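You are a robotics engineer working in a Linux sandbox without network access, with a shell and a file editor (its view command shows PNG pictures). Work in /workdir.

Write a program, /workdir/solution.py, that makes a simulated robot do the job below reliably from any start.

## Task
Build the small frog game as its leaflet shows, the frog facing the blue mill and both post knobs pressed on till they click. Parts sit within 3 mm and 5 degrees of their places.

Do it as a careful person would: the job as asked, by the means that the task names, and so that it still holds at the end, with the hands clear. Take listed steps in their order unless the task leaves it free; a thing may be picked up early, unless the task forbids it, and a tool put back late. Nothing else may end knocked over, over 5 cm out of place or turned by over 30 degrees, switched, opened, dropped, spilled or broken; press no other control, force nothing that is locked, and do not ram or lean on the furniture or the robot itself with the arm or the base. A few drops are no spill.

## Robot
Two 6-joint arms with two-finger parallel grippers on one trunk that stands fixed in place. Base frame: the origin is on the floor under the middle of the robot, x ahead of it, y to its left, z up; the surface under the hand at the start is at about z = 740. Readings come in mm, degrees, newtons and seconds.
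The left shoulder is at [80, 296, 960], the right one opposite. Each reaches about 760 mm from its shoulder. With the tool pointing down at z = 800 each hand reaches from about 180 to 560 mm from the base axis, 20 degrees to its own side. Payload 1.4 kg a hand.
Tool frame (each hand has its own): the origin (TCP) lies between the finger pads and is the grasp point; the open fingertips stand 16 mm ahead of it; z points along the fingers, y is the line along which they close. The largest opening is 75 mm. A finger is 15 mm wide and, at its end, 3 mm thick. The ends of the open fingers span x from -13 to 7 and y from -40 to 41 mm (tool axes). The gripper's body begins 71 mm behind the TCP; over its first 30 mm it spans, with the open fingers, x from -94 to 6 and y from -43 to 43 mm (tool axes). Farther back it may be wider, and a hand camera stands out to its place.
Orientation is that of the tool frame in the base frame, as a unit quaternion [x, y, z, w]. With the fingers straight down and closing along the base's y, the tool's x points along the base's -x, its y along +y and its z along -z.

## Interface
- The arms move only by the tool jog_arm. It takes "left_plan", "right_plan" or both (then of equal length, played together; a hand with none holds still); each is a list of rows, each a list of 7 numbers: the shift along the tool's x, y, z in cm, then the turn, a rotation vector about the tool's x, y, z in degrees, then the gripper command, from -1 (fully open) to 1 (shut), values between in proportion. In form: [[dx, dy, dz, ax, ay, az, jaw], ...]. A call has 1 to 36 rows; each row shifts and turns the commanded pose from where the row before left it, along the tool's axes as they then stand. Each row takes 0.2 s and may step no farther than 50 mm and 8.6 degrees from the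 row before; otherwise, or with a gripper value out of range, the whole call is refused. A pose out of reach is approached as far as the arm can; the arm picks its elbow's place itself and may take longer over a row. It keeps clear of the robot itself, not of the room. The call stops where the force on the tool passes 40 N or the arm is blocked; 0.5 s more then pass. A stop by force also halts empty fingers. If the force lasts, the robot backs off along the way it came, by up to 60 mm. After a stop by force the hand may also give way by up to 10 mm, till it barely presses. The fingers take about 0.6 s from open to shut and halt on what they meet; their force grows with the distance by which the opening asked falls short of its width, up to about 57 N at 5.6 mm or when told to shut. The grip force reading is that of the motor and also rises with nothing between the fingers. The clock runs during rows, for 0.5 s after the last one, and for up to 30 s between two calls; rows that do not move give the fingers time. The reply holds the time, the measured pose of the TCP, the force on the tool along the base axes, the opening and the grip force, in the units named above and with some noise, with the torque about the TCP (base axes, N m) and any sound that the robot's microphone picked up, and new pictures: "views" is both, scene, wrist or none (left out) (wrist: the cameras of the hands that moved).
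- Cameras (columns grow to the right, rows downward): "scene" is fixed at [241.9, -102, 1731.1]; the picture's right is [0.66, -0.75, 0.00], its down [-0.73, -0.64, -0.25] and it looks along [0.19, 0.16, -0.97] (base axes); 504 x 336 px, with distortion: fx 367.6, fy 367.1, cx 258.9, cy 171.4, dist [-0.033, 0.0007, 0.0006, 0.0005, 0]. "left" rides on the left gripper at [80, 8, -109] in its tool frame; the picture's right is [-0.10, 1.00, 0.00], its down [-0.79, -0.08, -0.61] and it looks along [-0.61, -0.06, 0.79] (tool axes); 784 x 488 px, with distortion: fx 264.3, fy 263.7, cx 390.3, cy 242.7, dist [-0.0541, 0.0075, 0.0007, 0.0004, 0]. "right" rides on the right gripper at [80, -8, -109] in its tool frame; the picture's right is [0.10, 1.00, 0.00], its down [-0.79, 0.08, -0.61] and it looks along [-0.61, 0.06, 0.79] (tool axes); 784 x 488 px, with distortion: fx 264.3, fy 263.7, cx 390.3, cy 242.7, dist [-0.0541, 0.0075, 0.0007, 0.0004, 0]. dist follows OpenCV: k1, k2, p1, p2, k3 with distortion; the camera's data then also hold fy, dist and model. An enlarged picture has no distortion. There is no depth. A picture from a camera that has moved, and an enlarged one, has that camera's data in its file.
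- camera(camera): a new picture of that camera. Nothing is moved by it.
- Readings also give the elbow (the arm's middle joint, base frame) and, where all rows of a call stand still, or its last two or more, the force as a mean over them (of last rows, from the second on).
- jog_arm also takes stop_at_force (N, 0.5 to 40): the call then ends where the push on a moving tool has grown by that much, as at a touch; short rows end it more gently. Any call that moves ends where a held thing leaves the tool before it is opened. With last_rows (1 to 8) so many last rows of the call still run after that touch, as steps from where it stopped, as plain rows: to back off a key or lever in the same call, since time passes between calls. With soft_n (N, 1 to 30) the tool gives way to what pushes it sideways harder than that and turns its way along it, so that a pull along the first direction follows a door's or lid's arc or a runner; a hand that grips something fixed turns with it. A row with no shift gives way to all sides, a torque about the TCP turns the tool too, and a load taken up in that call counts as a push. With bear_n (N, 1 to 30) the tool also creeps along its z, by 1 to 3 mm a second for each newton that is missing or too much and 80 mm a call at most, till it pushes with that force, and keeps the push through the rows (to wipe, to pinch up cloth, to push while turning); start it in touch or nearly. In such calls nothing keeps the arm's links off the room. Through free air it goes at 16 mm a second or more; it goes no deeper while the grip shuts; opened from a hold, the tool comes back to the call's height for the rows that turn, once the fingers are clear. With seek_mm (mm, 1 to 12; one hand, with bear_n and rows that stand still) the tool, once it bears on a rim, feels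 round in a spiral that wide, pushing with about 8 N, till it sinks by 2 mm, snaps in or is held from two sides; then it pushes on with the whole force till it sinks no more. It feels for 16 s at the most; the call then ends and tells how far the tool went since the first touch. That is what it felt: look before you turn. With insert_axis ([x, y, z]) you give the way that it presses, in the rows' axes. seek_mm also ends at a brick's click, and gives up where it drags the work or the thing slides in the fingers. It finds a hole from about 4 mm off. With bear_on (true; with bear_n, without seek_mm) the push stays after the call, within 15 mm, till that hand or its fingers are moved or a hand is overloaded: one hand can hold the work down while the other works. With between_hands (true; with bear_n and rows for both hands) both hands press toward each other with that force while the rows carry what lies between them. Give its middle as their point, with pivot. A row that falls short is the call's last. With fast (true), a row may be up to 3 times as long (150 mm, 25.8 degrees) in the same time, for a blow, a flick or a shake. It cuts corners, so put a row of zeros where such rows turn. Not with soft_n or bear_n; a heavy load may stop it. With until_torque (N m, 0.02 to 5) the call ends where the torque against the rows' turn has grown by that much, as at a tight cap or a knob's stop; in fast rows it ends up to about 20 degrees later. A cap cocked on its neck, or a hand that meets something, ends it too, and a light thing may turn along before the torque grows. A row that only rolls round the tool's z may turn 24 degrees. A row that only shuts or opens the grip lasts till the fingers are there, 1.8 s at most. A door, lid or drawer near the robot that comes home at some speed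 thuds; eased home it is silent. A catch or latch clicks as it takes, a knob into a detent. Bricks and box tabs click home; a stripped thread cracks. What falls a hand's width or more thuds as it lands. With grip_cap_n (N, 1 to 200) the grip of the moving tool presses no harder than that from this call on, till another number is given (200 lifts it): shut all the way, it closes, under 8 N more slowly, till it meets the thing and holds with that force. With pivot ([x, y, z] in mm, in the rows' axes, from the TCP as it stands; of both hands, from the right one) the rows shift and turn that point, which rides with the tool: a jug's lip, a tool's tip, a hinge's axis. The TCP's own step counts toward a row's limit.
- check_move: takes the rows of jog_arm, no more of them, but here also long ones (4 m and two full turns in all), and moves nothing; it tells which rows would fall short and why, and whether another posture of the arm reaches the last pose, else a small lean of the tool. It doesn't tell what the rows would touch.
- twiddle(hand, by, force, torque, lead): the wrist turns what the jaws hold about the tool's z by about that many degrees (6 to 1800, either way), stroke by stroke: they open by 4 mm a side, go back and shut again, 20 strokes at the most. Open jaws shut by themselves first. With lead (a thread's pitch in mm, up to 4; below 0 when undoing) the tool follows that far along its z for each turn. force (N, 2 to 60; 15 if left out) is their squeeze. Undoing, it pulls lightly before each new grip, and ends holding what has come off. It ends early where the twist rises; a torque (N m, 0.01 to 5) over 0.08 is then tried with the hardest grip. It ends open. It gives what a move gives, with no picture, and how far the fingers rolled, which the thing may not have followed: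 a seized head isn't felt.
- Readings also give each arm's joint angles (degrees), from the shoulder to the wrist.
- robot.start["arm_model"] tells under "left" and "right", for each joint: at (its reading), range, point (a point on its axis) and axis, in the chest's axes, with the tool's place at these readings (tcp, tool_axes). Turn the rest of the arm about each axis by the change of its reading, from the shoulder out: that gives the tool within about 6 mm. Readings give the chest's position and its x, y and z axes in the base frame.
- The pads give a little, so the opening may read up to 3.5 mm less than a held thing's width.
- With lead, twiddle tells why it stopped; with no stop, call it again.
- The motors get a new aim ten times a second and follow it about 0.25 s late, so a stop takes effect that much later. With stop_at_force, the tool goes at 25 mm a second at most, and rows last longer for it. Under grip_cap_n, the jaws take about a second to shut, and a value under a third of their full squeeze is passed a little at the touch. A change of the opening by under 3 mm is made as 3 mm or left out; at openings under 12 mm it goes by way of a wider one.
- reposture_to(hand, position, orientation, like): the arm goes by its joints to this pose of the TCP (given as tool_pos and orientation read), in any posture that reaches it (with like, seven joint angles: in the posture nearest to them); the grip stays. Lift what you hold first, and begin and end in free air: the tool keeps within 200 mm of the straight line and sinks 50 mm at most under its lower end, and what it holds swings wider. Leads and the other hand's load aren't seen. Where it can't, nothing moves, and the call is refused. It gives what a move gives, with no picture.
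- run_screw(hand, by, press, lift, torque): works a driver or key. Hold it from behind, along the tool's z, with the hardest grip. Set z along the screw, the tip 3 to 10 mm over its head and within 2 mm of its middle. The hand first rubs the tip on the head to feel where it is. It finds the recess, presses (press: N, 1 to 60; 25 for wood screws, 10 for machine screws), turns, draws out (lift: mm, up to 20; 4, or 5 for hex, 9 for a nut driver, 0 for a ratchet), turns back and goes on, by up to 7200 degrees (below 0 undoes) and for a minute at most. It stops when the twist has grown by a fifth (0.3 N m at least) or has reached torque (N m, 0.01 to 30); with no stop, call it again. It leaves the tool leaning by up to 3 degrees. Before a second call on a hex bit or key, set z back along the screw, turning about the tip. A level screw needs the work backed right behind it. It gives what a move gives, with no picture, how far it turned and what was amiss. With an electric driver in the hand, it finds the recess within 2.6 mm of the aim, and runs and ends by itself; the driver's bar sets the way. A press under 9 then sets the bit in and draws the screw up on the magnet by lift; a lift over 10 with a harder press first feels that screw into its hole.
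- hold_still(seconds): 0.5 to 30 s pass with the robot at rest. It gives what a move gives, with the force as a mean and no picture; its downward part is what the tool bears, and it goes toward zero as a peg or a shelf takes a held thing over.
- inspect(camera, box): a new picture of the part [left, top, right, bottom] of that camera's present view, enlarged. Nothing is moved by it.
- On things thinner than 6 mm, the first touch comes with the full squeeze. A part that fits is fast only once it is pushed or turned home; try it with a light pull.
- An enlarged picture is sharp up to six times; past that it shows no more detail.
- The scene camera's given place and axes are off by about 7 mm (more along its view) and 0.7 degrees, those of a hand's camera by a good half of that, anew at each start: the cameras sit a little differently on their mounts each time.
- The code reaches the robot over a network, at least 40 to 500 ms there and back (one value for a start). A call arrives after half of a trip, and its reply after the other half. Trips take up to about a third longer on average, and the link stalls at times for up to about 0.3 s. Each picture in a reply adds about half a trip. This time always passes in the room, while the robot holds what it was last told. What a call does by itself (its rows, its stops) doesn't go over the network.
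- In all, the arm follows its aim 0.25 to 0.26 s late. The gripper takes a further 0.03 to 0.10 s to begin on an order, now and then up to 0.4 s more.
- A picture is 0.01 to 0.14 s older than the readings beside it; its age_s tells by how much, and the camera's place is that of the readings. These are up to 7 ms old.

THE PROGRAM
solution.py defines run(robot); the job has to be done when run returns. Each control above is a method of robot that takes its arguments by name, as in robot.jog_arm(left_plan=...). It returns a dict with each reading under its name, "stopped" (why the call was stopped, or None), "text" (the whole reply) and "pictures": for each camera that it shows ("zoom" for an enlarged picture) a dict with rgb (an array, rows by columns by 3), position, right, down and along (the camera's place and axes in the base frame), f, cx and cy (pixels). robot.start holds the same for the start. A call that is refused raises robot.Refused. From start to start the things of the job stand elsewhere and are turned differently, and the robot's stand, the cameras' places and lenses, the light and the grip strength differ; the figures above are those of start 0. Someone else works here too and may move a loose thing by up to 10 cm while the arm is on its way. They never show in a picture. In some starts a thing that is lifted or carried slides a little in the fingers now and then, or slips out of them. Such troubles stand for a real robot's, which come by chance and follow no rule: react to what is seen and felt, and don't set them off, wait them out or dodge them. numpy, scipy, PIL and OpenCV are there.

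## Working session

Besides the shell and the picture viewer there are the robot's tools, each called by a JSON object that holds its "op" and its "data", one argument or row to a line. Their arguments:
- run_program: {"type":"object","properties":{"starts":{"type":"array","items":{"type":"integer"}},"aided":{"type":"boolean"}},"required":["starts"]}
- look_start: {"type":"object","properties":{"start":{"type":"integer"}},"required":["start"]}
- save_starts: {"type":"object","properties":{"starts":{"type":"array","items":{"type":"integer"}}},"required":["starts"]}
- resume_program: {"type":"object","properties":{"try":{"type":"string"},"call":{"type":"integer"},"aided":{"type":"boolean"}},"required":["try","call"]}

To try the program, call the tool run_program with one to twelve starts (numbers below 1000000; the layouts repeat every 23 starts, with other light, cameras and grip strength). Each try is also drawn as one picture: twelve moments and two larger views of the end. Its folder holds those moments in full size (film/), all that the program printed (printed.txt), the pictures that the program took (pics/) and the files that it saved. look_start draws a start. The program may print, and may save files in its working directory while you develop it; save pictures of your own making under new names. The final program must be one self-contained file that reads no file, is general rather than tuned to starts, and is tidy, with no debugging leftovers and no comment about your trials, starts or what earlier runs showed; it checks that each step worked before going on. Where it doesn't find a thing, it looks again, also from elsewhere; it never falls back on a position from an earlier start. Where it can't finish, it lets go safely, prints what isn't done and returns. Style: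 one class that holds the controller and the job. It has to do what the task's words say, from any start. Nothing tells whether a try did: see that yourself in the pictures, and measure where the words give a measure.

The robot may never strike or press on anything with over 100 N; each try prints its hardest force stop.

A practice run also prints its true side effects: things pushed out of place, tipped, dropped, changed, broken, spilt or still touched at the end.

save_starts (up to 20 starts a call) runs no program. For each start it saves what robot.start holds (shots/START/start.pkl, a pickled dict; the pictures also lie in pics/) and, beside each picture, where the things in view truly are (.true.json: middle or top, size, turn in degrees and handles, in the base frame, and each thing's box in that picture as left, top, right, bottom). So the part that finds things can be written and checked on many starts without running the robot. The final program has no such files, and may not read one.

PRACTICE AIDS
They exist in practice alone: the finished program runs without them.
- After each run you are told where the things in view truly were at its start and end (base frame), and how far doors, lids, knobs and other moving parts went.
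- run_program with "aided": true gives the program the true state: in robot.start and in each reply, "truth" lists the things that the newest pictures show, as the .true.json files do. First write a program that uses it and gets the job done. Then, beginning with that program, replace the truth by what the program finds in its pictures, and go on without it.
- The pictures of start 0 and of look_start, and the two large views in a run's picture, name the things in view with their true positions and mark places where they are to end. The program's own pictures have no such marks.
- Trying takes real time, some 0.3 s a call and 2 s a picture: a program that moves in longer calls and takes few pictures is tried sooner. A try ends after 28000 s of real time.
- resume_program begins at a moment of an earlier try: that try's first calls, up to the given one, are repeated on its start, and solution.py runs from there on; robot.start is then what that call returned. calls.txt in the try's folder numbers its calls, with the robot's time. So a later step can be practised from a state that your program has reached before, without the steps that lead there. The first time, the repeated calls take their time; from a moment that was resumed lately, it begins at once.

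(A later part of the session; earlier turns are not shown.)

{"op": "run_program", "data": {
  "starts": [230,231,232,233,234,235,236,237]
}}

```text
start 230: the program ran to its end; ended at 1356 s after 612 calls; force stops 0; side effects: none; picture: runs/055_start230/film.png
truly, at the start (base frame, mm): small frog game base middle [455.0, 20.0, 818.0], turned -90.0 degrees; brass frog middle [477.0, -213.0, 765.0], turned -116.0 degrees; blue mill middle [301.0, -242.0, 753.0], turned -146.0 degrees; yellow bridge middle [335.0, 41.0, 763.0], turned 122.0 degrees; sloping side board middle [452.0, 225.0, 785.0], turned 7.0 degrees; yellow bridge middle [617.0, -80.0, 760.0], turned 89.0 degrees; sloping side board middle [447.0, 263.0, 785.0], turned 7.0 degrees; lettered back board middle [442.0, 301.0, 794.0], turned 7.0 degrees; top rail middle [298.0, 69.0, 746.0], turned -87.0 degrees; yellow sun middle [593.0, 33.0, 766.0], turned -24.0 degrees; post knob middle [584.0, 109.0, 753.0], turned 119.0 degrees; post knob middle [355.0, 161.0, 753.0], turned 141.0 degrees; board holder middle [447.0, 263.0, 754.0], turned 7.0 degrees; peg holder middle [449.0, -151.0, 752.0], turned -83.0 degrees; piston wing nut middle [430.0, 570.0, 751.0], turned -90.0 degrees
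truly, at the end (base frame, mm): small frog game base middle [455.0, 20.0, 818.0], turned -90.0 degrees; brass frog middle [480.0, 20.0, 797.0], turned -90.0 degrees; blue mill middle [405.0, 19.0, 807.0], turned -90.0 degrees; yellow bridge middle [405.0, 78.0, 794.0], turned 89.0 degrees; sloping side board middle [455.0, 118.0, 820.0], turned 0.0 degrees; yellow bridge middle [405.0, -39.0, 794.0], turned 90.0 degrees; sloping side board middle [454.0, -80.0, 820.0], turned 0.0 degrees; lettered back board middle [539.0, 19.0, 829.0], turned -90.0 degrees; top rail middle [540.0, 20.0, 881.0], turned 90.0 degrees; yellow sun middle [540.0, 20.0, 903.0], turned -90.0 degrees; post knob middle [539.0, -79.0, 901.0], turned 70.0 degrees; post knob middle [539.0, 119.0, 901.0], turned -94.0 degrees; board holder middle [447.0, 263.0, 754.0], turned 7.0 degrees; peg holder middle [449.0, -151.0, 752.0], turned -83.0 degrees; brass follower middle [340.0, 600.0, 745.0], turned -90.0 degrees; piston wing nut middle [430.0, 570.0, 751.0], turned -90.0 degrees
Setback: the bridge does not lie as it seemed to
The game is built.

start 231: the program ran to its end; ended at 1281 s after 633 calls; force stops 0; side effects: none; picture: runs/055_start231/film.png
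truly, at the start (base frame, mm): small frog game base middle [455.0, -80.0, 818.0], turned -90.0 degrees; brass frog middle [308.0, -13.0, 777.0], turned -76.0 degrees; blue mill middle [510.0, -351.0, 753.0], turned 38.0 degrees; yellow bridge middle [431.0, -336.0, 760.0], turned -166.0 degrees; sloping side board middle [457.0, 72.0, 785.0], turned 9.0 degrees; yellow bridge middle [647.0, -306.0, 760.0], turned 126.0 degrees; sloping side board middle [451.0, 109.0, 785.0], turned 9.0 degrees; lettered back board middle [445.0, 147.0, 794.0], turned 9.0 degrees; top rail middle [316.0, -44.0, 746.0], turned -83.0 degrees; yellow sun middle [371.0, -356.0, 766.0], turned -135.0 degrees; post knob middle [504.0, 253.0, 753.0], turned 42.0 degrees; post knob middle [595.0, 32.0, 753.0], turned 137.0 degrees; peg holder middle [415.0, -260.0, 752.0], turned -90.0 degrees; brass follower middle [340.0, 500.0, 745.0], turned -90.0 degrees; piston wing nut middle [430.0, 470.0, 751.0], turned -90.0 degrees; piston spacer middle [340.0, 600.0, 752.0], turned -90.0 degrees
truly, at the end (base frame, mm): small frog game base middle [455.0, -80.0, 818.0], turned -90.0 degrees; brass frog middle [480.0, -80.0, 797.0], turned -90.0 degrees; blue mill middle [405.0, -80.0, 807.0], turned 90.0 degrees; yellow bridge middle [405.0, -138.0, 794.0], turned 90.0 degrees; sloping side board middle [455.0, 19.0, 820.0], turned 0.0 degrees; yellow bridge middle [406.0, -22.0, 794.0], turned 90.0 degrees; sloping side board middle [456.0, -179.0, 820.0], turned 0.0 degrees; lettered back board middle [540.0, -80.0, 829.0], turned 90.0 degrees; top rail middle [540.0, -80.0, 881.0], turned 90.0 degrees; yellow sun middle [540.0, -79.0, 903.0], turned 90.0 degrees; post knob middle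 [539.0, 19.0, 901.0], turned 55.0 degrees; post knob middle [540.0, -179.0, 901.0], turned -34.0 degrees; peg holder middle [415.0, -260.0, 752.0], turned -90.0 degrees; piston wing nut middle [430.0, 470.0, 751.0], turned -90.0 degrees; scrap tray middle [550.0, 470.0, 753.0], turned -90.0 degrees; board holder middle [451.0, 105.0, 754.0], turned 10.0 degrees
Setback: the bridge is not where it was
The game is built.

start 232: the program ran to its end; ended at 1911 s after 682 calls; force stops 0; side effects: fg bridge0 on the floor; picture: runs/055_start232/film.png
truly, at the start (base frame, mm): small frog game base middle [399.0, 40.0, 818.0], turned -90.0 degrees; brass frog middle [382.0, -233.0, 759.0], turned 20.0 degrees; blue mill middle [531.0, -266.0, 753.0], turned -105.0 degrees; yellow bridge middle [217.0, -116.0, 760.0], turned -101.0 degrees; sloping side board middle [415.0, 202.0, 785.0], turned -5.0 degrees; yellow bridge middle [461.0, -224.0, 760.0], turned 45.0 degrees; sloping side board middle [418.0, 240.0, 785.0], turned -5.0 degrees; lettered back board middle [421.0, 278.0, 794.0], turned -5.0 degrees; top rail middle [259.0, 16.0, 746.0], turned -91.0 degrees; yellow sun middle [453.0, -105.0, 757.0], turned -83.0 degrees; post knob middle [468.0, 330.0, 753.0], turned 112.0 degrees; post knob middle [232.0, 175.0, 753.0], turned -18.0 degrees; peg holder middle [365.0, -160.0, 752.0], turned -90.0 degrees; board holder middle [418.0, 240.0, 754.0], turned -5.0 degrees; frog game leaflet middle [710.0, -3.0, 873.0], turned -93.0 degrees
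truly, at the end (base frame, mm): small frog game base middle [399.0, 40.0, 818.0], turned -90.0 degrees; brass frog middle [424.0, 39.0, 797.0], turned -90.0 degrees; blue mill middle [349.0, 39.0, 807.0], turned 90.0 degrees; sloping side board middle [415.0, 202.0, 785.0], turned -5.0 degrees; yellow bridge middle [349.0, -18.0, 794.0], turned 89.0 degrees; sloping side board middle [418.0, 240.0, 785.0], turned -5.0 degrees; lettered back board middle [421.0, 278.0, 794.0], turned -5.0 degrees; top rail middle [259.0, 16.0, 746.0], turned -91.0 degrees; yellow sun middle [453.0, -105.0, 757.0], turned -83.0 degrees; post knob middle [468.0, 330.0, 753.0], turned 112.0 degrees; post knob middle [232.0, 175.0, 753.0], turned -18.0 degrees; board holder middle [418.0, 240.0, 754.0], turned -5.0 degrees; peg holder middle [365.0, -160.0, 752.0], turned -90.0 degrees; piston wing nut middle [380.0, 570.0, 751.0], turned -90.0 degrees; brass follower middle [290.0, 600.0, 745.0], turned -90.0 degrees; scrap tray middle [500.0, 570.0, 753.0], turned -90.0 degrees
Setback: the bridge has slipped out of the fingers
Setback: not found: bridge
Setback: not found: bridge
Setback: not found: bridge
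Setback: not found: bridge
Setback: not found: bridge
Setback: not found: bridge
Setback: not found: bridge
Setback: not found: bridge
Setback: not found: bridge
Setback: not found: bridge
Setback: not found: bridge
Not done: bridge, side board, side board, back board, rail, knob, knob, sun

start 233: the program ran to its end; ended at 979 s after 509 calls; force stops 0; side effects: none; picture: runs/055_start233/film.png
truly, at the start (base frame, mm): small frog game base middle [476.0, -19.0, 818.0], turned 88.0 degrees; brass frog middle [473.0, -264.0, 762.0], turned -93.0 degrees; blue mill middle [392.0, -312.0, 753.0], turned -128.0 degrees; yellow bridge middle [273.0, -290.0, 760.0], turned -71.0 degrees; sloping side board middle [444.0, 178.0, 785.0], turned 14.0 degrees; yellow bridge middle [586.0, -271.0, 760.0], turned 97.0 degrees; sloping side board middle [435.0, 215.0, 785.0], turned 14.0 degrees; lettered back board middle [425.0, 252.0, 794.0], turned 14.0 degrees; top rail middle [283.0, -11.0, 746.0], turned -88.0 degrees; yellow sun middle [335.0, -96.0, 766.0], turned -57.0 degrees; post knob middle [297.0, 131.0, 753.0], turned -172.0 degrees; post knob middle [578.0, 172.0, 753.0], turned -64.0 degrees; peg holder middle [429.0, -210.0, 752.0], turned -89.0 degrees; board holder middle [435.0, 215.0, 754.0], turned 14.0 degrees
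truly, at the end (base frame, mm): small frog game base middle [476.0, -18.0, 818.0], turned 89.0 degrees; brass frog middle [451.0, -18.0, 797.0], turned 89.0 degrees; blue mill middle [526.0, -20.0, 807.0], turned -89.0 degrees; yellow bridge middle [525.0, -77.0, 794.0], turned -91.0 degrees; sloping side board middle [478.0, 80.0, 820.0], turned 179.0 degrees; yellow bridge middle [526.0, 39.0, 794.0], turned 90.0 degrees; sloping side board middle [474.0, -117.0, 820.0], turned 179.0 degrees; lettered back board middle [392.0, -17.0, 829.0], turned -91.0 degrees; top rail middle [392.0, -18.0, 881.0], turned -91.0 degrees; yellow sun middle [392.0, -18.0, 903.0], turned -91.0 degrees; post knob middle [393.0, 82.0, 901.0], turned 176.0 degrees; post knob middle [390.0, -116.0, 901.0], turned -104.0 degrees; peg holder middle [429.0, -210.0, 752.0], turned -89.0 degrees; board holder middle [434.0, 216.0, 754.0], turned 14.0 degrees; piston wing nut middle [430.0, 520.0, 751.0], turned -90.0 degrees; scrap tray middle [550.0, 520.0, 753.0], turned -90.0 degrees
The game is built.

start 234: the program ran to its end; ended at 949 s after 486 calls; force stops 0; side effects: none; picture: runs/055_start234/film.png
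truly, at the start (base frame, mm): small frog game base middle [470.0, -27.0, 818.0], turned -95.0 degrees; brass frog middle [272.0, -111.0, 777.0], turned -72.0 degrees; blue mill middle [568.0, -291.0, 753.0], turned -64.0 degrees; yellow bridge middle [607.0, -198.0, 760.0], turned 123.0 degrees; sloping side board middle [438.0, 158.0, 785.0], turned -5.0 degrees; yellow bridge middle [451.0, -289.0, 760.0], turned -16.0 degrees; sloping side board middle [442.0, 195.0, 785.0], turned -5.0 degrees; lettered back board middle [445.0, 233.0, 794.0], turned -5.0 degrees; top rail middle [283.0, -42.0, 746.0], turned -88.0 degrees; yellow sun middle [427.0, -250.0, 766.0], turned -179.0 degrees; post knob middle [319.0, 308.0, 753.0], turned -100.0 degrees; post knob middle [620.0, 202.0, 753.0], turned 24.0 degrees; peg holder middle [415.0, -210.0, 752.0], turned -90.0 degrees; board holder middle [442.0, 195.0, 754.0], turned -5.0 degrees
truly, at the end (base frame, mm): small frog game base middle [470.0, -27.0, 818.0], turned -95.0 degrees; brass frog middle [494.0, -29.0, 797.0], turned -95.0 degrees; blue mill middle [420.0, -24.0, 807.0], turned 85.0 degrees; yellow bridge middle [426.0, 36.0, 794.0], turned 84.0 degrees; sloping side board middle [479.0, 72.0, 820.0], turned -6.0 degrees; yellow bridge middle [414.0, -80.0, 794.0], turned 85.0 degrees; sloping side board middle [461.0, -126.0, 820.0], turned -5.0 degrees; lettered back board middle [554.0, -34.0, 829.0], turned -95.0 degrees; top rail middle [554.0, -34.0, 881.0], turned 85.0 degrees; yellow sun middle [554.0, -34.0, 903.0], turned 84.0 degrees; post knob middle [563.0, 64.0, 901.0], turned -100.0 degrees; post knob middle [544.0, -133.0, 901.0], turned 13.0 degrees; peg holder middle [415.0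, -210.0, 752.0], turned -90.0 degrees; board holder middle [442.0, 195.0, 754.0], turned -5.0 degrees; piston wing nut middle [430.0, 520.0, 751.0], turned -90.0 degrees; scrap tray middle [550.0, 520.0, 753.0], turned -90.0 degrees
The game is built.

start 235: the program ran to its end; ended at 1085 s after 498 calls; force stops 0; side effects: none; picture: runs/055_start235/film.png
truly, at the start (base frame, mm): small frog game base middle [467.0, -92.0, 818.0], turned -96.0 degrees; brass frog middle [451.0, -329.0, 764.0], turned -26.0 degrees; blue mill middle [542.0, -355.0, 753.0], turned 99.0 degrees; yellow bridge middle [294.0, -351.0, 760.0], turned 12.0 degrees; sloping side board middle [437.0, 98.0, 785.0], turned -1.0 degrees; yellow bridge middle [353.0, -337.0, 760.0], turned 123.0 degrees; sloping side board middle [437.0, 136.0, 785.0], turned -1.0 degrees; lettered back board middle [438.0, 174.0, 794.0], turned -1.0 degrees; top rail middle [298.0, -87.0, 746.0], turned -95.0 degrees; yellow sun middle [274.0, -268.0, 766.0], turned -114.0 degrees; post knob middle [569.0, 282.0, 753.0], turned -131.0 degrees; post knob middle [316.0, 94.0, 753.0], turned 101.0 degrees; peg holder middle [415.0, -260.0, 752.0], turned -90.0 degrees; brass follower middle [340.0, 500.0, 745.0], turned -90.0 degrees; piston wing nut middle [430.0, 470.0, 751.0], turned -90.0 degrees; piston spacer middle [340.0, 600.0, 752.0], turned -90.0 degrees
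truly, at the end (base frame, mm): small frog game base middle [467.0, -92.0, 818.0], turned -96.0 degrees; brass frog middle [492.0, -95.0, 797.0], turned -97.0 degrees; blue mill middle [418.0, -88.0, 807.0], turned -96.0 degrees; yellow bridge middle [424.0, -29.0, 794.0], turned 83.0 degrees; sloping side board middle [479.0, 6.0, 820.0], turned -6.0 degrees; yellow bridge middle [411.0, -144.0, 794.0], turned -96.0 degrees; sloping side board middle [456.0, -190.0, 820.0], turned -6.0 degrees; lettered back board middle [551.0, -101.0, 829.0], turned 83.0 degrees; top rail middle [552.0, -102.0, 881.0], turned 84.0 degrees; yellow sun middle [552.0, -103.0, 903.0], turned 83.0 degrees; post knob middle [562.0, -3.0, 901.0], turned -137.0 degrees; post knob middle [540.0, -200.0, 901.0], turned 29.0 degrees; peg holder middle [415.0, -260.0, 752.0], turned -90.0 degrees; brass follower middle [340.0, 500.0, 745.0], turned -90.0 degrees; piston wing nut middle [430.0, 470.0, 751.0], turned -90.0 degrees; piston spacer middle [340.0, 600.0, 752.0], turned -90.0 degrees
The game is built.

start 236: the program ran to its end; ended at 1551 s after 737 calls; force stops 0; side effects: none; picture: runs/055_start236/film.png
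truly, at the start (base frame, mm): small frog game base middle [446.0, 58.0, 818.0], turned -94.0 degrees; brass frog middle [310.0, -201.0, 764.0], turned 63.0 degrees; blue mill middle [389.0, -224.0, 753.0], turned 103.0 degrees; yellow bridge middle [275.0, -47.0, 760.0], turned -55.0 degrees; sloping side board middle [526.0, 272.0, 785.0], turned -25.0 degrees; yellow bridge middle [456.0, -166.0, 760.0], turned 30.0 degrees; sloping side board middle [542.0, 306.0, 785.0], turned -25.0 degrees; lettered back board middle [557.0, 341.0, 794.0], turned -25.0 degrees; top rail middle [312.0, 70.0, 746.0], turned -90.0 degrees; yellow sun middle [603.0, 81.0, 766.0], turned -132.0 degrees; post knob middle [289.0, 306.0, 753.0], turned 91.0 degrees; post knob middle [342.0, 290.0, 753.0], turned 65.0 degrees; peg holder middle [415.0, -110.0, 752.0], turned -90.0 degrees; board holder middle [542.0, 306.0, 754.0], turned -25.0 degrees
truly, at the end (base frame, mm): small frog game base middle [446.0, 58.0, 818.0], turned -94.0 degrees; brass frog middle [471.0, 56.0, 797.0], turned -95.0 degrees; blue mill middle [396.0, 61.0, 807.0], turned 85.0 degrees; yellow bridge middle [392.0, 4.0, 794.0], turned -95.0 degrees; sloping side board middle [454.0, 157.0, 820.0], turned -5.0 degrees; yellow bridge middle [401.0, 119.0, 794.0], turned 86.0 degrees; sloping side board middle [439.0, -41.0, 820.0], turned -4.0 degrees; lettered back board middle [530.0, 52.0, 829.0], turned -94.0 degrees; top rail middle [531.0, 50.0, 881.0], turned -94.0 degrees; yellow sun middle [531.0, 50.0, 903.0], turned 86.0 degrees; post knob middle [522.0, -48.0, 901.0], turned 155.0 degrees; post knob middle [538.0, 150.0, 901.0], turned 51.0 degrees; peg holder middle [415.0, -110.0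, 752.0], turned -90.0 degrees; board holder middle [540.0, 305.0, 754.0], turned -24.0 degrees; brass follower middle [340.0, 650.0, 745.0], turned -90.0 degrees; piston wing nut middle [430.0, 620.0, 751.0], turned -90.0 degrees
Setback: the right arm was stopped on its way
Setback: the right arm was stopped on its way
Setback: the rail does not go into its place
Setback: the rail does not go into its place
Setback: the rail does not lie as it seemed to
Setback: the rail does not go into its place
The game is built.

start 237: the program ran to its end; ended at 992 s after 472 calls; force stops 0; side effects: none; picture: runs/055_start237/film.png
truly, at the start (base frame, mm): small frog game base middle [403.0, 26.0, 818.0], turned -94.0 degrees; brass frog middle [393.0, -160.0, 776.0], turned -88.0 degrees; blue mill middle [503.0, -264.0, 753.0], turned 60.0 degrees; yellow bridge middle [254.0, 24.0, 773.0], turned 67.0 degrees; sloping side board middle [420.0, 193.0, 785.0], turned -13.0 degrees; yellow bridge middle [228.0, -122.0, 760.0], turned -122.0 degrees; sloping side board middle [428.0, 230.0, 785.0], turned -13.0 degrees; lettered back board middle [436.0, 267.0, 794.0], turned -13.0 degrees; top rail middle [253.0, 75.0, 746.0], turned -90.0 degrees; yellow sun middle [499.0, -130.0, 776.0], turned 167.0 degrees; post knob middle [232.0, 256.0, 753.0], turned -155.0 degrees; post knob middle [309.0, 284.0, 753.0], turned 32.0 degrees; peg holder middle [394.0, -160.0, 752.0], turned -88.0 degrees; board holder middle [428.0, 230.0, 754.0], turned -13.0 degrees; frog game leaflet middle [685.0, 112.0, 873.0], turned -75.0 degrees
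truly, at the end (base frame, mm): small frog game base middle [403.0, 27.0, 818.0], turned -94.0 degrees; brass frog middle [428.0, 25.0, 797.0], turned -94.0 degrees; blue mill middle [353.0, 31.0, 807.0], turned 86.0 degrees; yellow bridge middle [349.0, -28.0, 794.0], turned 85.0 degrees; sloping side board middle [410.0, 125.0, 820.0], turned -4.0 degrees; yellow bridge middle [357.0, 88.0, 794.0], turned -94.0 degrees; sloping side board middle [397.0, -73.0, 820.0], turned -4.0 degrees; lettered back board middle [487.0, 19.0, 829.0], turned -94.0 degrees; top rail middle [487.0, 20.0, 881.0], turned 86.0 degrees; yellow sun middle [487.0, 20.0, 903.0], turned 86.0 degrees; post knob middle [480.0, -78.0, 901.0], turned 16.0 degrees; post knob middle [494.0, 119.0, 901.0], turned -16.0 degrees; board holder middle [428.0, 229.0, 754.0], turned -12.0 degrees; peg holder middle [393.0, -160.0, 752.0], turned -88.0 degrees; scrap tray middle [500.0, 570.0, 753.0], turned -90.0 degrees
The game is built.
```

```bash
cd /workdir && ls runs/055_start232 runs/055_start232/pics | head -60 && sed -n 150,260p runs/055_start232/calls.txt | cut -c1-200
```

```text
runs/055_start232:
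calls.txt
film
film.png
pics
printed.txt
solution.py

runs/055_start232/pics:
000_left.json
000_left.png
000_right.json
000_right.png
000_scene.json
000_scene.png
003_left.json
003_left.png
004_zoom.json
004_zoom.png
008_right.json
008_right.png
009_zoom.json
009_zoom.png
013_left.json
013_left.png
016_left.json
016_left.png
019_left.json
019_left.png
022_left.json
022_left.png
025_left.json
025_left.png
028_left.json
028_left.png
032_right.json
032_right.png
035_right.json
035_right.png
038_right.json
038_right.png
041_right.json
041_right.png
044_right.json
044_right.png
047_right.json
047_right.png
050_right.json
050_right.png
053_right.json
053_right.png
055_right.json
055_right.png
058_right.json
058_right.png
062_left.json
062_left.png
065_left.json
065_left.png
067_left.json
150 389.5 s inspect
151 394.1 s jog_arm
152 394.2 s camera
153 394.4 s inspect
154 397.5 s jog_arm
155 398.3 s jog_arm
156 399.1 s jog_arm
157 400.1 s jog_arm
158 401.3 s jog_arm
159 402.5 s jog_arm
160 403.9 s jog_arm
161 404.0 s camera
162 404.2 s inspect
163 413.4 s jog_arm
164 414.6 s jog_arm
165 414.7 s camera
166 415.0 s inspect
167 418.0 s jog_arm
168 418.1 s inspect
169 419.8 s jog_arm
170 419.9 s inspect
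171 421.6 s jog_arm
172 422.8 s jog_arm
173 424.4 s jog_arm
174 424.5 s inspect
175 430.1 s jog_arm
176 430.2 s camera
177 430.6 s inspect
178 434.9 s jog_arm
179 435.0 s camera
180 435.2 s inspect
181 438.1 s jog_arm
182 439.5 s jog_arm
183 440.9 s jog_arm
184 442.9 s jog_arm
185 443.9 s jog_arm
186 444.7 s jog_arm
187 445.8 s jog_arm
188 446.9 s jog_arm
189 448.1 s jog_arm
190 449.8 s jog_arm
191 449.9 s camera
192 450.1 s inspect
193 454.3 s jog_arm
194 460.0 s jog_arm
195 460.1 s camera
196 460.4 s inspect
197 463.2 s jog_arm
198 463.4 s inspect
199 464.9 s jog_arm
200 465.1 s inspect
201 466.9 s jog_arm
202 468.6 s jog_arm
203 470.2 s jog_arm
204 470.3 s inspect
205 479.2 s jog_arm
206 479.3 s camera
207 481.4 s jog_arm
208 482.3 s reposture_to
209 483.7 s jog_arm
210 487.4 s jog_arm
211 487.5 s camera
212 490.8 s jog_arm
213 490.9 s camera
214 495.3 s jog_arm
215 495.4 s camera
216 500.1 s jog_arm
217 500.2 s camera
218 504.1 s jog_arm
219 504.2 s inspect
220 504.4 s inspect
221 508.2 s jog_arm
222 513.7 s jog_arm
223 513.9 s inspect
224 514.0 s inspect
225 522.7 s jog_arm
226 529.2 s jog_arm
227 529.3 s camera
228 533.6 s jog_arm
229 533.7 s camera
230 539.3 s jog_arm
231 539.4 s camera
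232 544.9 s jog_arm
233 545.0 s camera
234 549.5 s jog_arm
235 549.6 s camera
236 557.3 s jog_arm
237 563.0 s jog_arm
238 563.1 s camera
239 568.5 s jog_arm
240 571.9 s jog_arm
241 572.0 s camera
242 575.8 s jog_arm
243 582.6 s jog_arm
244 582.7 s camera
245 587.6 s jog_arm
246 587.7 s camera
247 593.0 s jog_arm
248 593.1 s inspect
249 597.7 s jog_arm
250 597.9 s inspect
251 605.7 s jog_arm
252 605.8 s camera
253 609.2 s jog_arm
254 609.4 s camera
255 615.2 s jog_arm
256 622.6 s jog_arm
257 622.7 s camera
258 629.1 s jog_arm
259 632.1 s jog_arm
260 632.2 s camera
```

View /workdir/runs/055_start232/film.png

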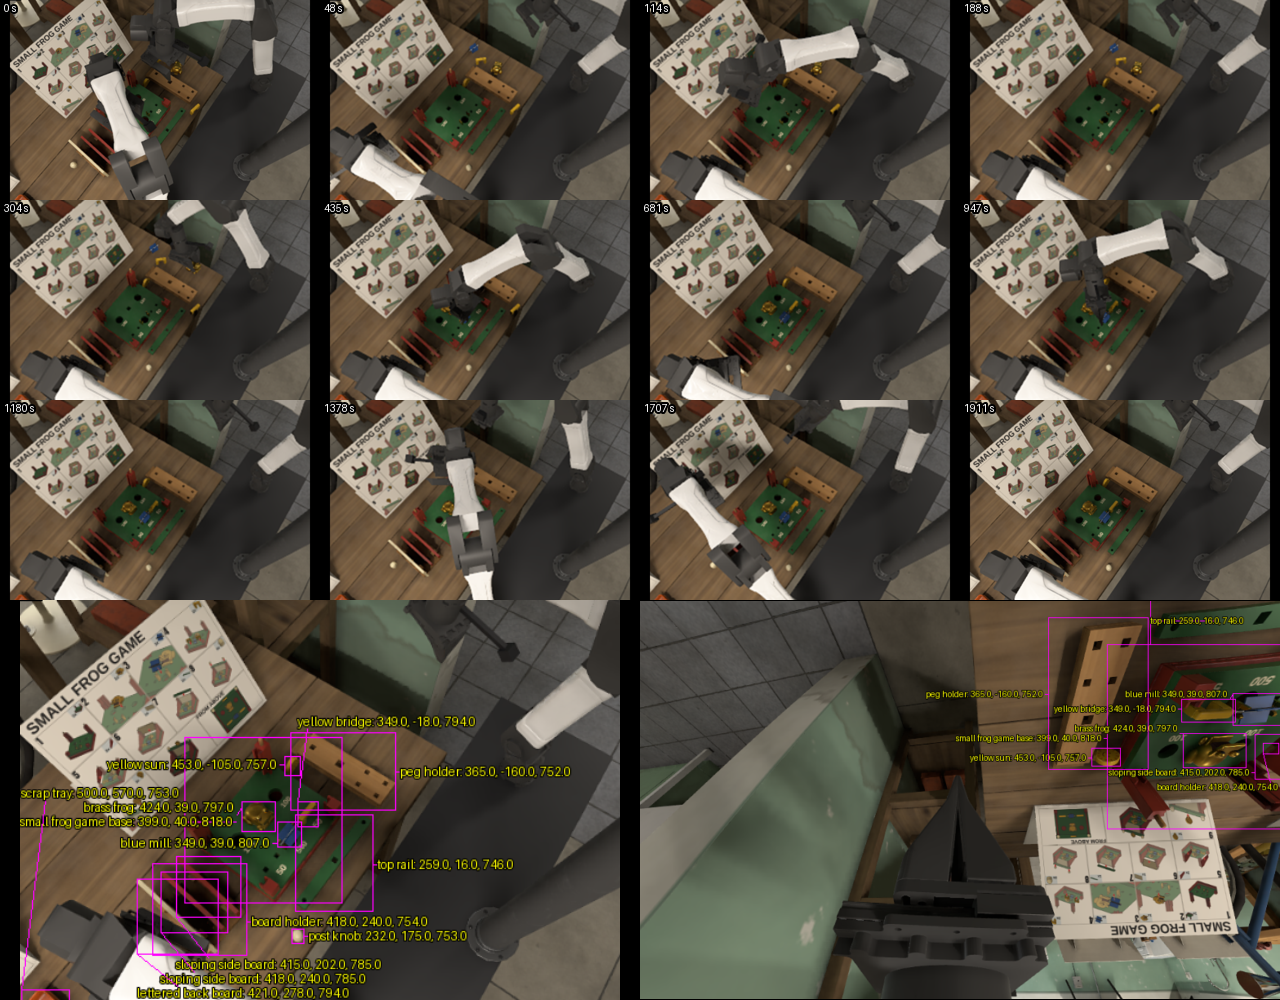

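```bash
cd /workdir && cat src/j_hands.py
```

```text
    # ------------------------------------------------------------ taking and putting

    def approach(self, arm, goal, gap=None):
        """Goes to where the goal can be looked at from a safe distance, with the fingers at that gap.

        Returns the view from there, and the base's pose as that view has it.
        """
        self.park(arm.other)
        if gap is not None and self.room_on(arm, arm.joints[None], gap)[0] > 12:
            self.set_gap(arm, gap)
            gap = None
        inward = unit((SHOULDER[arm.name] - goal[:3, 3]) * (1, 1, 0))
        stands = self.joints(arm, np.array([pose(up * Z + back * inward) @ goal for up, back in (
            (70, 15), (70, 45), (45, 10), (45, 35), (70, 80), (25, 5), (25, 25), (100, 120), (10, 10))]))
        stands = stands[leeway(arm.name, stands) > 2]
        stands = stands[self.room_on(arm, stands, gap) > 9] if len(stands) else stands
        self.travel(arm, stands[0] if len(stands) else self.joints(arm, goal))
        if gap is not None:
            self.set_gap(arm, gap)
        view, before = self.see(arm), self.base.pose
        base = self.base_in(view) if self.base_shows(view) > 60 else None
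        if self.base.pose is not before:
            raise Trouble("the base has been moved")
        return view, before if base is None else base

    def close_views(self, arm, thing, wide=None):
        """Views that show the part well from where the arm stands; a wide view from there may do."""
        if thing.model.radius < 50:
            return [self.zoom(arm, carry(thing.pose, thing.model.middle), thing.model.radius + 12)]
        return [wide or self.see(arm)]

    def turned_right(self, thing, result, sights, doubt=(4, 10)):
        """The part's fit to the sights, or that of a twin if its colour shows that it is turned another way."""
        model = thing.model
        if not model.twins:
            return result
        covers = [(shape([p]), other.pose) for other in self.others(thing) for p in other.model.pieces if p.colour == model.colour_of]
        blobs = [blob_at(sight, model.colour_of, carry(result.pose, model.middle), 44, covers) for sight in sights]
        return right_twin(model, result, blobs, lambda start: fit(model, start, sights, 5, doubt, 800, True))

    def confirm(self, thing, views, slack, least=0.17):
        """Refines the part's pose on the views, unless it is hidden in the last one.

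        If that shows less than the least share of its outline, it is taken off the map. The shiny frog need not show as much.
        """
        model, sights = thing.model, [self.sight(view, thing) for view in views]
        if fit(model, thing.pose, sights[-1:], 0, STANDING).points < 30:
            return
        starts = [thing.pose] + ([shifted_to_match(views[-1], model, thing.pose, slack * views[-1].focal[0] / 150)] if slack > 6 else [])
        result = best_fit(model, starts, sights, slack, STANDING, 800, True)
        if len(views) > 1 and result.share < 0.75 and not (thing.kind == "sun" and thing.pose[2, 2] > 0.95):
            floor = min(bottom(model, result.pose), TABLE + 2) - 4
            twins = [result.pose @ twin for twin in model.twins if bottom(model, result.pose @ twin) > floor]
            result = unless_beaten(result, 1.15, model, twins, sights, 5, STANDING, 800, True)
        result = self.turned_right(thing, result, sights[-1:])
        last = fit(model, result.pose, sights[-1:], 1, STANDING)
        print("confirm", thing.kind, round(result.share, 2), round(last.share, 2), result.points, offset(thing.pose, result.pose))  # DEV
        if last.share < max(least, 0.5 * result.share) * (0.62 if thing.kind == "frog" else 1) and last.points > 25:
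            self.lose(thing, "is not where it was")
        before, thing.pose = thing.pose, result.pose
        if max(np.array(apart(*(at @ pose(model.middle) for at in (before, thing.pose)))) / (12, 10)) > 1:
            raise Trouble("the %s does not lie as it seemed to" % thing.kind)

    def pick(self, move):
        """Grips the part and lifts it free."""
        arm, thing, grip = move.arm, move.thing, move.grip
        thing.pose = move.start
        wide, _ = self.approach(arm, thing.pose @ grip.pose @ BACK, grip.opening)
        views = self.close_views(arm, thing, wide)
        self.confirm(thing, views, 9)
        self.travel(arm, self.joints(arm, thing.pose @ grip.pose @ BACK))
        views += self.close_views(arm, thing)
        self.confirm(thing, views, 6)
        goal = thing.pose @ grip.pose
        self.home_in(arm, goal @ pose(-16 * Z), goal[:3, 2], [0 * Z], 2.0)
        if thing.model.radius < 50:
            self.confirm(thing, views + self.close_views(arm, thing), 4)
            goal = thing.pose @ grip.pose
        self.home_in(arm, goal, goal[:3, 2], [0 * Z], 1.8)
        miss = apart(self.tool(arm), goal)[0]  # DEV
        at = inverse(self.tool(arm)) @ thing.pose
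        self.set_gap(arm, 0)
        print("gripped", thing.kind, grip.width, arm.gap, round(miss, 1))  # DEV
        if arm.gap < (0.6 if thing.kind == "mill" else 3) or grip.square and not -2.2 - min(self.setbacks, 2) < arm.gap - grip.width < 6:
            self.set_gap(arm, grip.opening)
            self.glide(arm, [goal @ BACK])
            self.lose(thing, "was not between the fingers as it should be")
        rise = self.rise(thing)
        arm.held, arm.grip, arm.width, thing.seat = thing, at, max(arm.gap + 2, grip.width * grip.square), None
        arm.guesses, arm.unsure = [squared(at, grip)] + [at] * ("board" not in thing.kind), not grip.square
        holder = next((other for other in self.things if other.kind == "board holder" and gap_between(thing, other) < 3), None)
        if holder and "board" in thing.kind and thing.pose[2, 2] > 0.95:
            self.unslot(arm, holder)
        elif not self.glide(arm, [raised(self.tool(arm), rise)]):
            raise Trouble("the %s does not come free" % thing.kind)
        self.check_grip(arm)

    def unslot(self, arm, holder):
        """Draws the held board out of its holder. If it jams so that the holder comes along, it is tried with another lean."""
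        staying = [holder] + [thing for thing in self.loose("side board", "back board")
                              if thing is not arm.held and gap_between(thing, holder) < 3]

        def support(view, height):
            """How well the view shows what is to stay at that height over its place."""
            world = self.sight(view, *staying)[2] + [(thing.model, raised(thing.pose, height)) for thing in staying]
            results = [fit(model, at, [(view, view.camera, [other for other in world if other[1] is not at])], 7, (5, 5))
                       for model, at in world[-len(staying):]]
            return sum(result.score * result.share for result in results)

        tool = self.tool(arm)
        board = tool @ arm.guesses[0]
        inward = board[:3, 1] * (1 if board[:3, 1] @ (holder.pose[:3, 3] - board[:3, 3]) > 0 else -1)
        hinge = pose(carry(board, 9 * Z))
        for lean in (1.5, 4, -1.5):
            upright = hinge @ spin(unit(np.cross(Z, inward)) * (lean + np.degrees(np.arcsin(inward[2])))) @ inverse(hinge) @ tool
            if self.glide(arm, [upright, raised(upright, 30)]):
                view = self.see(arm)
                print("  unslot", lean, round(np.degrees(inward[2]), 1), round(support(view, 0)), round(support(view, 24)))  # DEV
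                if support(view, 24) < 1.5 * support(view, 0) + 10:
                    return
            self.glide(arm, [upright], 4)
        raise Trouble("the %s does not come out of its holder" % self.let_go(arm).kind)

    def check_grip(self, arm, views=None):
        """Measures how the part lies in the hand: as it was taken, or slid or swung between the pads if that fits better.

        The hand's own camera hardly sees such a slide: with it alone that has to fit far better, and leaves the arm unsure.
        A board's faces and the sun's always lie flat on the pads.
        """
        thing, model, tool = arm.held, arm.held.model, self.tool(arm)
        if arm.gap < np.clip(arm.width - 4, 0.5, 3.5):
            self.lose(thing, "has slipped out of the fingers")
        sights = [self.sight(view, thing) for view in views or self.close_views(arm, thing)]
        axes, alone = block_diag(tool[:3, :3], tool[:3, :3]), len(sights) == 1
        middle = pose(model.middle)  # DEV
        askew = 0.4 if "board" in thing.kind or thing.kind == "sun" and arm.gap < 10 else 2.5
        doubt, free = (axes @ np.diag(np.array([mm, 1.2, mm, askew, angle, askew]) ** -2) @ axes.T for mm, angle in ((2.5, 3), (5, 12)))
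        steps = np.diag([2 if alone else 4, 2, 4, 4, 5, 3])[[True, True, not alone, askew > 1, not alone, askew > 1]]
        if "board" in thing.kind and not alone:
            steps = np.vstack([steps, [(x, 0, 8, 0, 0, 0) for x in (-6, 0, 6)]])
        pads, how = tool @ PADS, (sights, 3, doubt, 900, True)
        taken = best_fit(model, tool @ np.array(arm.guesses + [arm.grip] * (not alone)), *how)
        taken = hopped(taken, pads, steps, model, *how)
        starts = [tool @ arm.grip] if arm.unsure else []
        if taken.share < 0.7:
            ray = unit(carry(taken.pose, model.middle) - sights[-1][1][:3, 3])
            depths = (-5, 0, 5) if model.radius < 50 else (0,)
            starts += [pose(mm * ray) @ pads @ spin(angle * Y) @ inverse(pads) @ taken.pose
                       for mm in depths for angle in (-14, -7, 0, 7, 14)]
            starts += [taken.pose @ twin for twin in model.twins]
        if taken.share < 0.5:
            swings = (12, 26) if model.radius > 50 and alone else (12, 26, 42, 60)
            slips = [spin(side * angle * Y) for angle in swings for side in (1, -1)] + list(pose(7 * np.array([0 * X, X, -X, Z])))
            starts.append(best_fit(model, pads @ np.array(slips) @ inverse(PADS) @ arm.guesses[0], sights, 7, free, 400, True).pose)
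        best = unless_beaten(taken, 1.25 if alone else 1.1, model, starts, *how)
        if best is not taken and not alone:
            best = hopped(best, pads, steps, model, *how)
        likely = taken if alone and best.score * best.share < 2 * taken.score * taken.share else best
        result = self.turned_right(thing, likely, sights, free)
        print("  in hand", round(result.share, 2), result.points, offset(arm.grip @ middle, inverse(tool) @ result.pose @ middle), len(sights), *([] if best is taken else ["taken", round(taken.share, 2), taken.points, "other", round(best.share, 2), best.points, offset(inverse(tool) @ taken.pose @ middle, inverse(tool) @ best.pose @ middle)]))  # DEV
        arm.grip, thing.pose = inverse(tool) @ result.pose, result.pose
        arm.unsure |= best is not taken or result is not taken
        if not alone or result is not likely:
            arm.guesses = [arm.grip]

    def height(self, thing, goal):
        return (carry(thing.pose, thing.model.middle) - carry(goal, thing.model.middle))[2]

    def lower(self, arm, goal, height, step=3.0):
        """Aims the held part at so many mm over its goal; tells how high over it it has come."""
        self.glide(arm, [raised(goal, height) @ inverse(arm.grip)], step)
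        return self.height(arm.held, goal)

    def wiggle(self, arm, goal, height, circles):
        """Leads the held part, which bears on something, round circles so wide till it has sunk to that height over its goal.

        Tells how high over the goal it then is; infinitely, if it has come down beside it.
        """
        thing, middle = arm.held, pose(arm.held.model.middle)
        miss = offset(thing.pose @ middle, goal @ middle)
        for circle in circles:
            if -miss[2] < height or self.clicked or norm(miss[3:]) > 6 or arm.force[2] > 25 or arm.adrift:
                break
            step = np.r_[np.clip(0.7 * miss[:2], -2, 2), -1.5, np.clip(0.5 * miss[3:], -1, 1)]
            self.nudge(arm, step, carry(arm.grip, thing.model.middle), circle)
            miss = offset(thing.pose @ middle, goal @ middle)
            print("  wiggle", circle, -miss, arm.force, self.clicked)  # DEV
        return -miss[2] if norm(miss[:2]) < 8 else np.inf

    def press(self, arm, seat):
        """Presses the held knob straight down, harder and harder, till it clicks."""
        rest = arm.joints
        give = yielding(arm.name, self.tool(arm), carry(arm.held.pose, arm.held.model.middle), -Z)
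        try:
            for newtons in range(3, 43, 3):
                if self.clicked or arm.adrift or apart(self.tool(arm), self.tool(arm, rest))[1] > 7:
                    break
                self.play(arm, rest + np.outer((newtons - 1.5, newtons), give))
                print("  press", newtons, offset(self.tool(arm, rest), self.tool(arm)), arm.force, self.clicked)  # DEV
        finally:
            if self.clicked:
                self.pressed.add(seat)

    def let_go(self, arm):
        """Eases the grip where the part stands, opens at first only so far that it can settle, and backs off from it."""
        self.relax(arm)
        thing, arm.held = arm.held, None
        for gap in (0, arm.width + 4.5):
            self.set_gap(arm, gap, 3)
        tools = self.tool(arm) @ pose(np.outer((0, 0.5, 1), BACK[:3, 3]))
        gaps = [opening_for(arm.width, spare) for spare in SPARE]
        self.set_gap(arm, max(gaps, key=lambda gap: round(min(2, *self.hand_room(tools, gap, self.others(thing))))))
        self.glide(arm, [self.tool(arm) @ BACK])
        return thing

    def set_down(self, move):
        """Puts the held part on the table."""
        arm, goal = move.arm, move.goal
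        self.approach(arm, raised(goal, 25) @ inverse(arm.grip))
        self.travel(arm, self.joints(arm, raised(goal, 25) @ inverse(arm.grip)))
        self.check_grip(arm)
        self.home_in(arm, raised(goal, 8) @ inverse(arm.grip), -Z, carry(arm.grip, arm.held.model.corners), 2.0)
        height = self.lower(arm, goal, 3)
        for aim in np.arange(0.5, -10, -2.5):
            before, height = height, self.lower(arm, goal, aim)
            print("down", aim, round(height, 1), arm.force)  # DEV
            if aim < 0 and before - height < 1 and aim + 1.5 < height < 4 - aim / 2:
                break
        print("  lean", np.degrees(arm.held.pose[2, :2] - goal[2, :2]))  # DEV
        thing = self.let_go(arm)
        self.confirm(thing, self.close_views(arm, thing), 7, 0.45)
        thing.pose = settled(thing.model, thing.pose)

    def watch(self, arm):
        """Takes the other arm to where it sees the base and, from the side, the held part. Returns that arm, or None."""
        other, thing = arm.other, arm.held
        joints = self.lookouts(other)
        points = np.vstack([carry(thing.pose, thing.model.corners), carry(self.base.pose, np.c_[square(0, 0, 180), [DECK] * 4])])
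        quality, ways = self.seen_from(other, joints, points)
        gains = quality.mean(1) * ramp(np.abs(ways[:, :-4].mean(1) @ self.tool(arm)[:3, 1]), 0.2, 0.6)
        for lower in (0, thing.model.lift + HOVER):
            gains *= room_between({other.name: joints, arm.name: self.joints(arm, raised(self.tool(arm), -lower))}) > 45
        best, back = np.argsort(-gains)[:30], inverse(self.tool(arm))
        for k in best:
            eye = self.camera(other, joints[k])[:3, 3]
            gains[k] *= 1 - hidden(gripper(round(arm.gap)), carry(back, eye), carry(back @ thing.pose, thing.model.skin[::9])).mean()
        gains[best] *= self.room_on(other, joints[best]) > 15
        k = best[gains[best].argmax()]
        print("watch", round(gains[k], 2), self.camera(other, joints[k])[:3, 3])  # DEV
        if gains[k] < 0.1 or self.route(other, joints[k]) is None:
            return None
        self.travel(other, joints[k])
        return other

    def sight_base(self, arm, thing, watcher, expected):
        """The base's pose as the arm's camera has it, most exactly near the part, and the views that show the part best.

        Where the hand hides most of the base, what shows has to bear out the expected pose.
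        """
        wide = self.see(arm)
        close = self.close_views(arm, thing, wide)
        found = self.base_in(wide)
        model, sights = self.built([wide] + [view for view in close if view is not wide])
        if found is not None and self.base_shows(wide) > 70:
            result = fit(model, found, sights, 2, (3, 1), 1500, True)
        else:
            result = fit(model, expected, sights, 4, (2, 0.4), 1500, True)
            print("  little base", found is None, self.base_shows(wide), round(result.share, 2), result.points, offset(expected, result.pose))  # DEV
            if result.share < 0.2:
                raise Trouble("the base is not in sight")
        side = watcher and self.see(watcher)
        seen = side and self.find_base(side)
        if seen is not None:
            close = [tied(view, seen, result.pose) for view in self.close_views(watcher, thing, side)] + close
        return result.pose, close

    def seat(self, move):
        """Lines the held part up over its seat and lowers it into it. A side board comes up to the tall post from the front."""
        arm, thing, model = move.arm, move.thing, move.thing.model

        def hover(base, more=0):
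            return raised(base @ move.goal, model.lift + HOVER + more) @ inverse(arm.grip)

        def off_line(base):
            return norm((carry(thing.pose, feet) - carry(base @ move.goal, feet))[:, :2]).max()

        fronts = [pose(-mm * Y) for mm in ((14, 9, 5) if thing.kind == "side board" else ())]
        front = next((at for at in fronts if leeway(arm.name, self.joints(arm, hover(self.base.pose @ at, 3))) > 1), np.eye(4))
        wide, seen = self.approach(arm, hover(self.base.pose @ front, 3))
        self.check_grip(arm, self.close_views(arm, thing, wide))
        self.travel(arm, self.joints(arm, hover(seen @ front, 3)))
        heights = carry(move.goal, model.corners)[:, 2]
        feet, watcher = model.corners[heights < heights.min() + 14], None
        for shift in [0 * X, 0 * X] + list(self.random.permutation([1.5 * X, -1.5 * X, 1.5 * Y, -1.5 * Y])[:2]):
            for _ in range(3):
                watcher = watcher or (self.watch(arm) if "board" in thing.kind or arm.unsure else None)
                seen, views = self.sight_base(arm, thing, watcher, seen)
                base = seen @ pose(shift)
                self.check_grip(arm, views)
                if self.hand_room(self.base.pose @ move.goal @ inverse(arm.grip)[None], arm.width, self.others(thing))[0] < -3:
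                    raise Trouble("the %s has shifted in the fingers" % thing.kind)
                miss = off_line(base)
                print("hover", thing.kind, offset(base @ move.goal, thing.pose), round(miss, 2))  # DEV
                if miss > 0.9:
                    self.home_in(arm, hover(base), -Z, carry(arm.grip, feet), 0.8)
                if miss < 3.5:
                    break
            if off_line(base) < 5 and self.insert(arm, base @ move.goal, move.seat):
                self.let_go(arm)
                thing.pose, thing.seat = self.base.pose @ move.goal, move.seat
                return self.check_seat(arm, thing, watcher, seen)
            self.glide(arm, [hover(base, 3)])
            arm.unsure = True
        raise Trouble("the %s does not go into its place" % thing.kind)

    def insert(self, arm, goal, seat):
        """Lowers the held part into its seat, wiggling it where it catches; a knob is pressed on till it clicks.

        Tells whether it is home. A board may be left to slide down the last bit.
        """
        kind, entered = arm.held.kind, arm.held.model.lift - 5
        self.clicked = False
        self.lower(arm, goal, entered - 4, 2.0)
        print("entered", offset(goal, arm.held.pose), arm.force)  # DEV
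        if self.wiggle(arm, goal, entered, (4, 6, 7) if kind == "knob" else (4, 7, 10, 13)) > entered:
            return False
        self.lower(arm, goal, -3, 4.0)
        print("lowered", offset(goal, arm.held.pose), arm.force)  # DEV
        if kind != "knob":
            return self.wiggle(arm, goal, 1.2, (4, 6, 8, 8)) < (6 if "board" in kind else 2.5)
        if self.wiggle(arm, goal, 2.5, (3, 5)) < 4:
            self.press(arm, seat)
        return seat in self.pressed

    def sits(self, thing, views):
        """The seated part's fit to the views, and whether that shows it well in its place. The mill is free to turn."""
        model, sights, middle = thing.model, [self.sight(view, thing) for view in views], pose(thing.model.middle)
        turns = spin(np.outer((0, 22, 45, 68) if thing.kind == "mill" else (0,), X))
        result = best_fit(model, thing.pose @ middle @ turns @ inverse(middle), sights, 4, (3, 4), 900)
        if result.share < 0.45:
            lifted = best_fit(model, [raised(thing.pose, model.lift * share) for share in (0.5, 1)], sights, 6, (6, 8), 900)
            result = lifted if lifted.score > 1.3 * result.score else result
        result = self.turned_right(thing, result, sights)
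        result.well = result.share > 0.25 and in_place(thing.kind, result.pose, thing.pose)
        print("sits", thing.kind, result.well, round(result.share, 2), result.points, offset(thing.pose @ middle, result.pose @ middle))  # DEV
        return result

    def check_seat(self, arm, thing, watcher, base):
        """Makes sure by sight that the part just let go sits in its place."""
        try:
            base, views = self.sight_base(arm, thing, watcher, base)
            well = self.sits(thing, [tied(view, base, self.base.pose) for view in views]).well
        except Trouble:
            well = False
        if not well:
            self.verify([thing])

    def locked(self, thing):
        """Whether the seated part has clicked on or lies under another."""
        over = {"knob": "knob", "rail": "knob", "back board": "rail"}.get(thing.kind)
        return any(other.kind == over and other.seat is not None for other in self.things)

    def verify(self, things):
        """Looks at these seated parts from two sides. One that is out of its place is loose again, or lost."""
        things = [thing for thing in things if not self.locked(thing)]
        tops = [carry(thing.pose, thing.model.middle) + (thing.model.middle[2] + 3) * Z for thing in things]
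        views = [[] for _ in things]
        for arm, quality in self.tour(np.array(tops), 2, most=4) if things else ():
            wide = self.see(arm)
            base = self.base_in(wide)
            for thing, seen in itertools.compress(zip(things, views), (quality > 0.15) & (base is not None)):
                seen += [tied(view, base, self.base.pose) for view in self.close_views(arm, thing, wide)]
        for thing, seen in zip(things, views):
            result = self.sits(thing, seen) if seen else None
            if result and result.points > 40 and not result.well:
                if result.share < 0.25:
                    self.lose(thing, "is not in its place")
                thing.pose, thing.seat = result.pose, None
                raise Trouble("the %s does not sit right" % thing.kind)

    def stroke_for(self, goal):
        """How best to draw the base toward the robot and its goal, with the shut fingertips in a round hole of the deck.

        Returns the arm, its tool's pose on the base and the stroke's length, which is to turn the base by no more than 5 degrees.
        """
        options = []
        for hole, arm in itertools.product(ROUND_HOLES, self.arms.values()):
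            here, there = (carry(at, (*hole, DECK)) for at in (self.base.pose, goal))
            lever = here[1] - self.base.pose[1, 3]
            leeway_left = 5 - np.sign(lever) * offset(goal, self.base.pose)[5]
            length = min(here[0] - there[0], np.radians(leeway_left) * (110 ** 2 + lever ** 2) / max(abs(lever), 12))
            tools = pose(here - 12 * Z, TURNS[TURNS[:, 2, 2] < -0.85]) @ pose(-15.5 * Z)
            costs = sum(ease(arm.name, arm.errors, pose(-mm * X) @ tools, 40) for mm in (0, length)) + 8 * tools[:, 2, 2] - length / 3
            good = np.isfinite(costs) & (length > 4)
            if good.any():
                rooms = np.minimum(self.hand_room(raised(tools[good], 22), 0, self.things),
                                   6 + self.hand_room(tools[good], 0, self.others(self.base)))
                options += [(cost, arm, tool, length) for cost, tool, room in zip(costs[good], tools[good], rooms) if room > 8]
        if not options:
            raise Trouble("no hand can get hold of the base")
        _, arm, tool, length = min(options, key=lambda option: option[0])
        return arm, inverse(self.base.pose) @ tool, length

    def drag(self, arm, length):
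        """Draws the tool toward the robot against a steady load, by adding to the motors' aim what they lag."""
        start = self.tool(arm)
        give, extra = yielding(arm.name, start, start[:3, 3], -X), np.zeros(6)
        for _ in range(14 + int(length / 4)):
            done = start[0, 3] - self.tool(arm)[0, 3]
            print("pull", round(done, 1), offset(start, self.tool(arm)), arm.force)  # DEV
            if done > length - 2 or arm.adrift or arm.force[0] > 22:
                break
            wanted = self.joints(arm, pose(-min(done + 8, length + 2) * X) @ start)
            self.play(arm, [wanted + extra])
            stuck = start[0, 3] - self.tool(arm)[0, 3] < done + 2
            extra += 0.7 * (wanted - arm.joints) + 0.8 * stuck * give
        self.relax(arm)

    def pull_base(self, length):
        """Draws the base so much nearer, stroke by stroke."""
        goal = pose(-length * X) @ self.base.pose
        for _ in range(3 + length // 12):
            arm, hook, stroke = self.stroke_for(goal)
            self.approach(arm, raised(self.base.pose @ hook, 34), 0)
            self.travel(arm, self.joints(arm, raised(self.base.pose @ hook, 34)))
            start = self.base_in(self.see(arm))
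            if start is None:
                raise Trouble("the base is not in sight")
            self.home_in(arm, raised(start @ hook, 17), -Z, [0 * Z], 2)
            self.glide(arm, [start @ hook], 5)
            self.drag(arm, stroke + 11)
            self.glide(arm, [pose(6 * X) @ self.tool(arm), pose(6 * X + 34 * Z) @ self.tool(arm)])
            before = self.base.pose
            self.move_base(pose(-0.7 * stroke * X) @ before)
            end = self.find_base(self.see(arm))
            if end is None:
                raise Trouble("the base is not in sight")
            self.move_base(levelled(end @ inverse(start) @ before))
            self.pulled += before[0, 3] - self.base.pose[0, 3]
            print("stroke", arm.name, round(stroke), offset(before, self.base.pose), offset(goal, self.base.pose))  # DEV
            if self.base.pose[0, 3] < goal[0, 3] + 8:
                return
        raise Trouble("the base does not come nearer")
```

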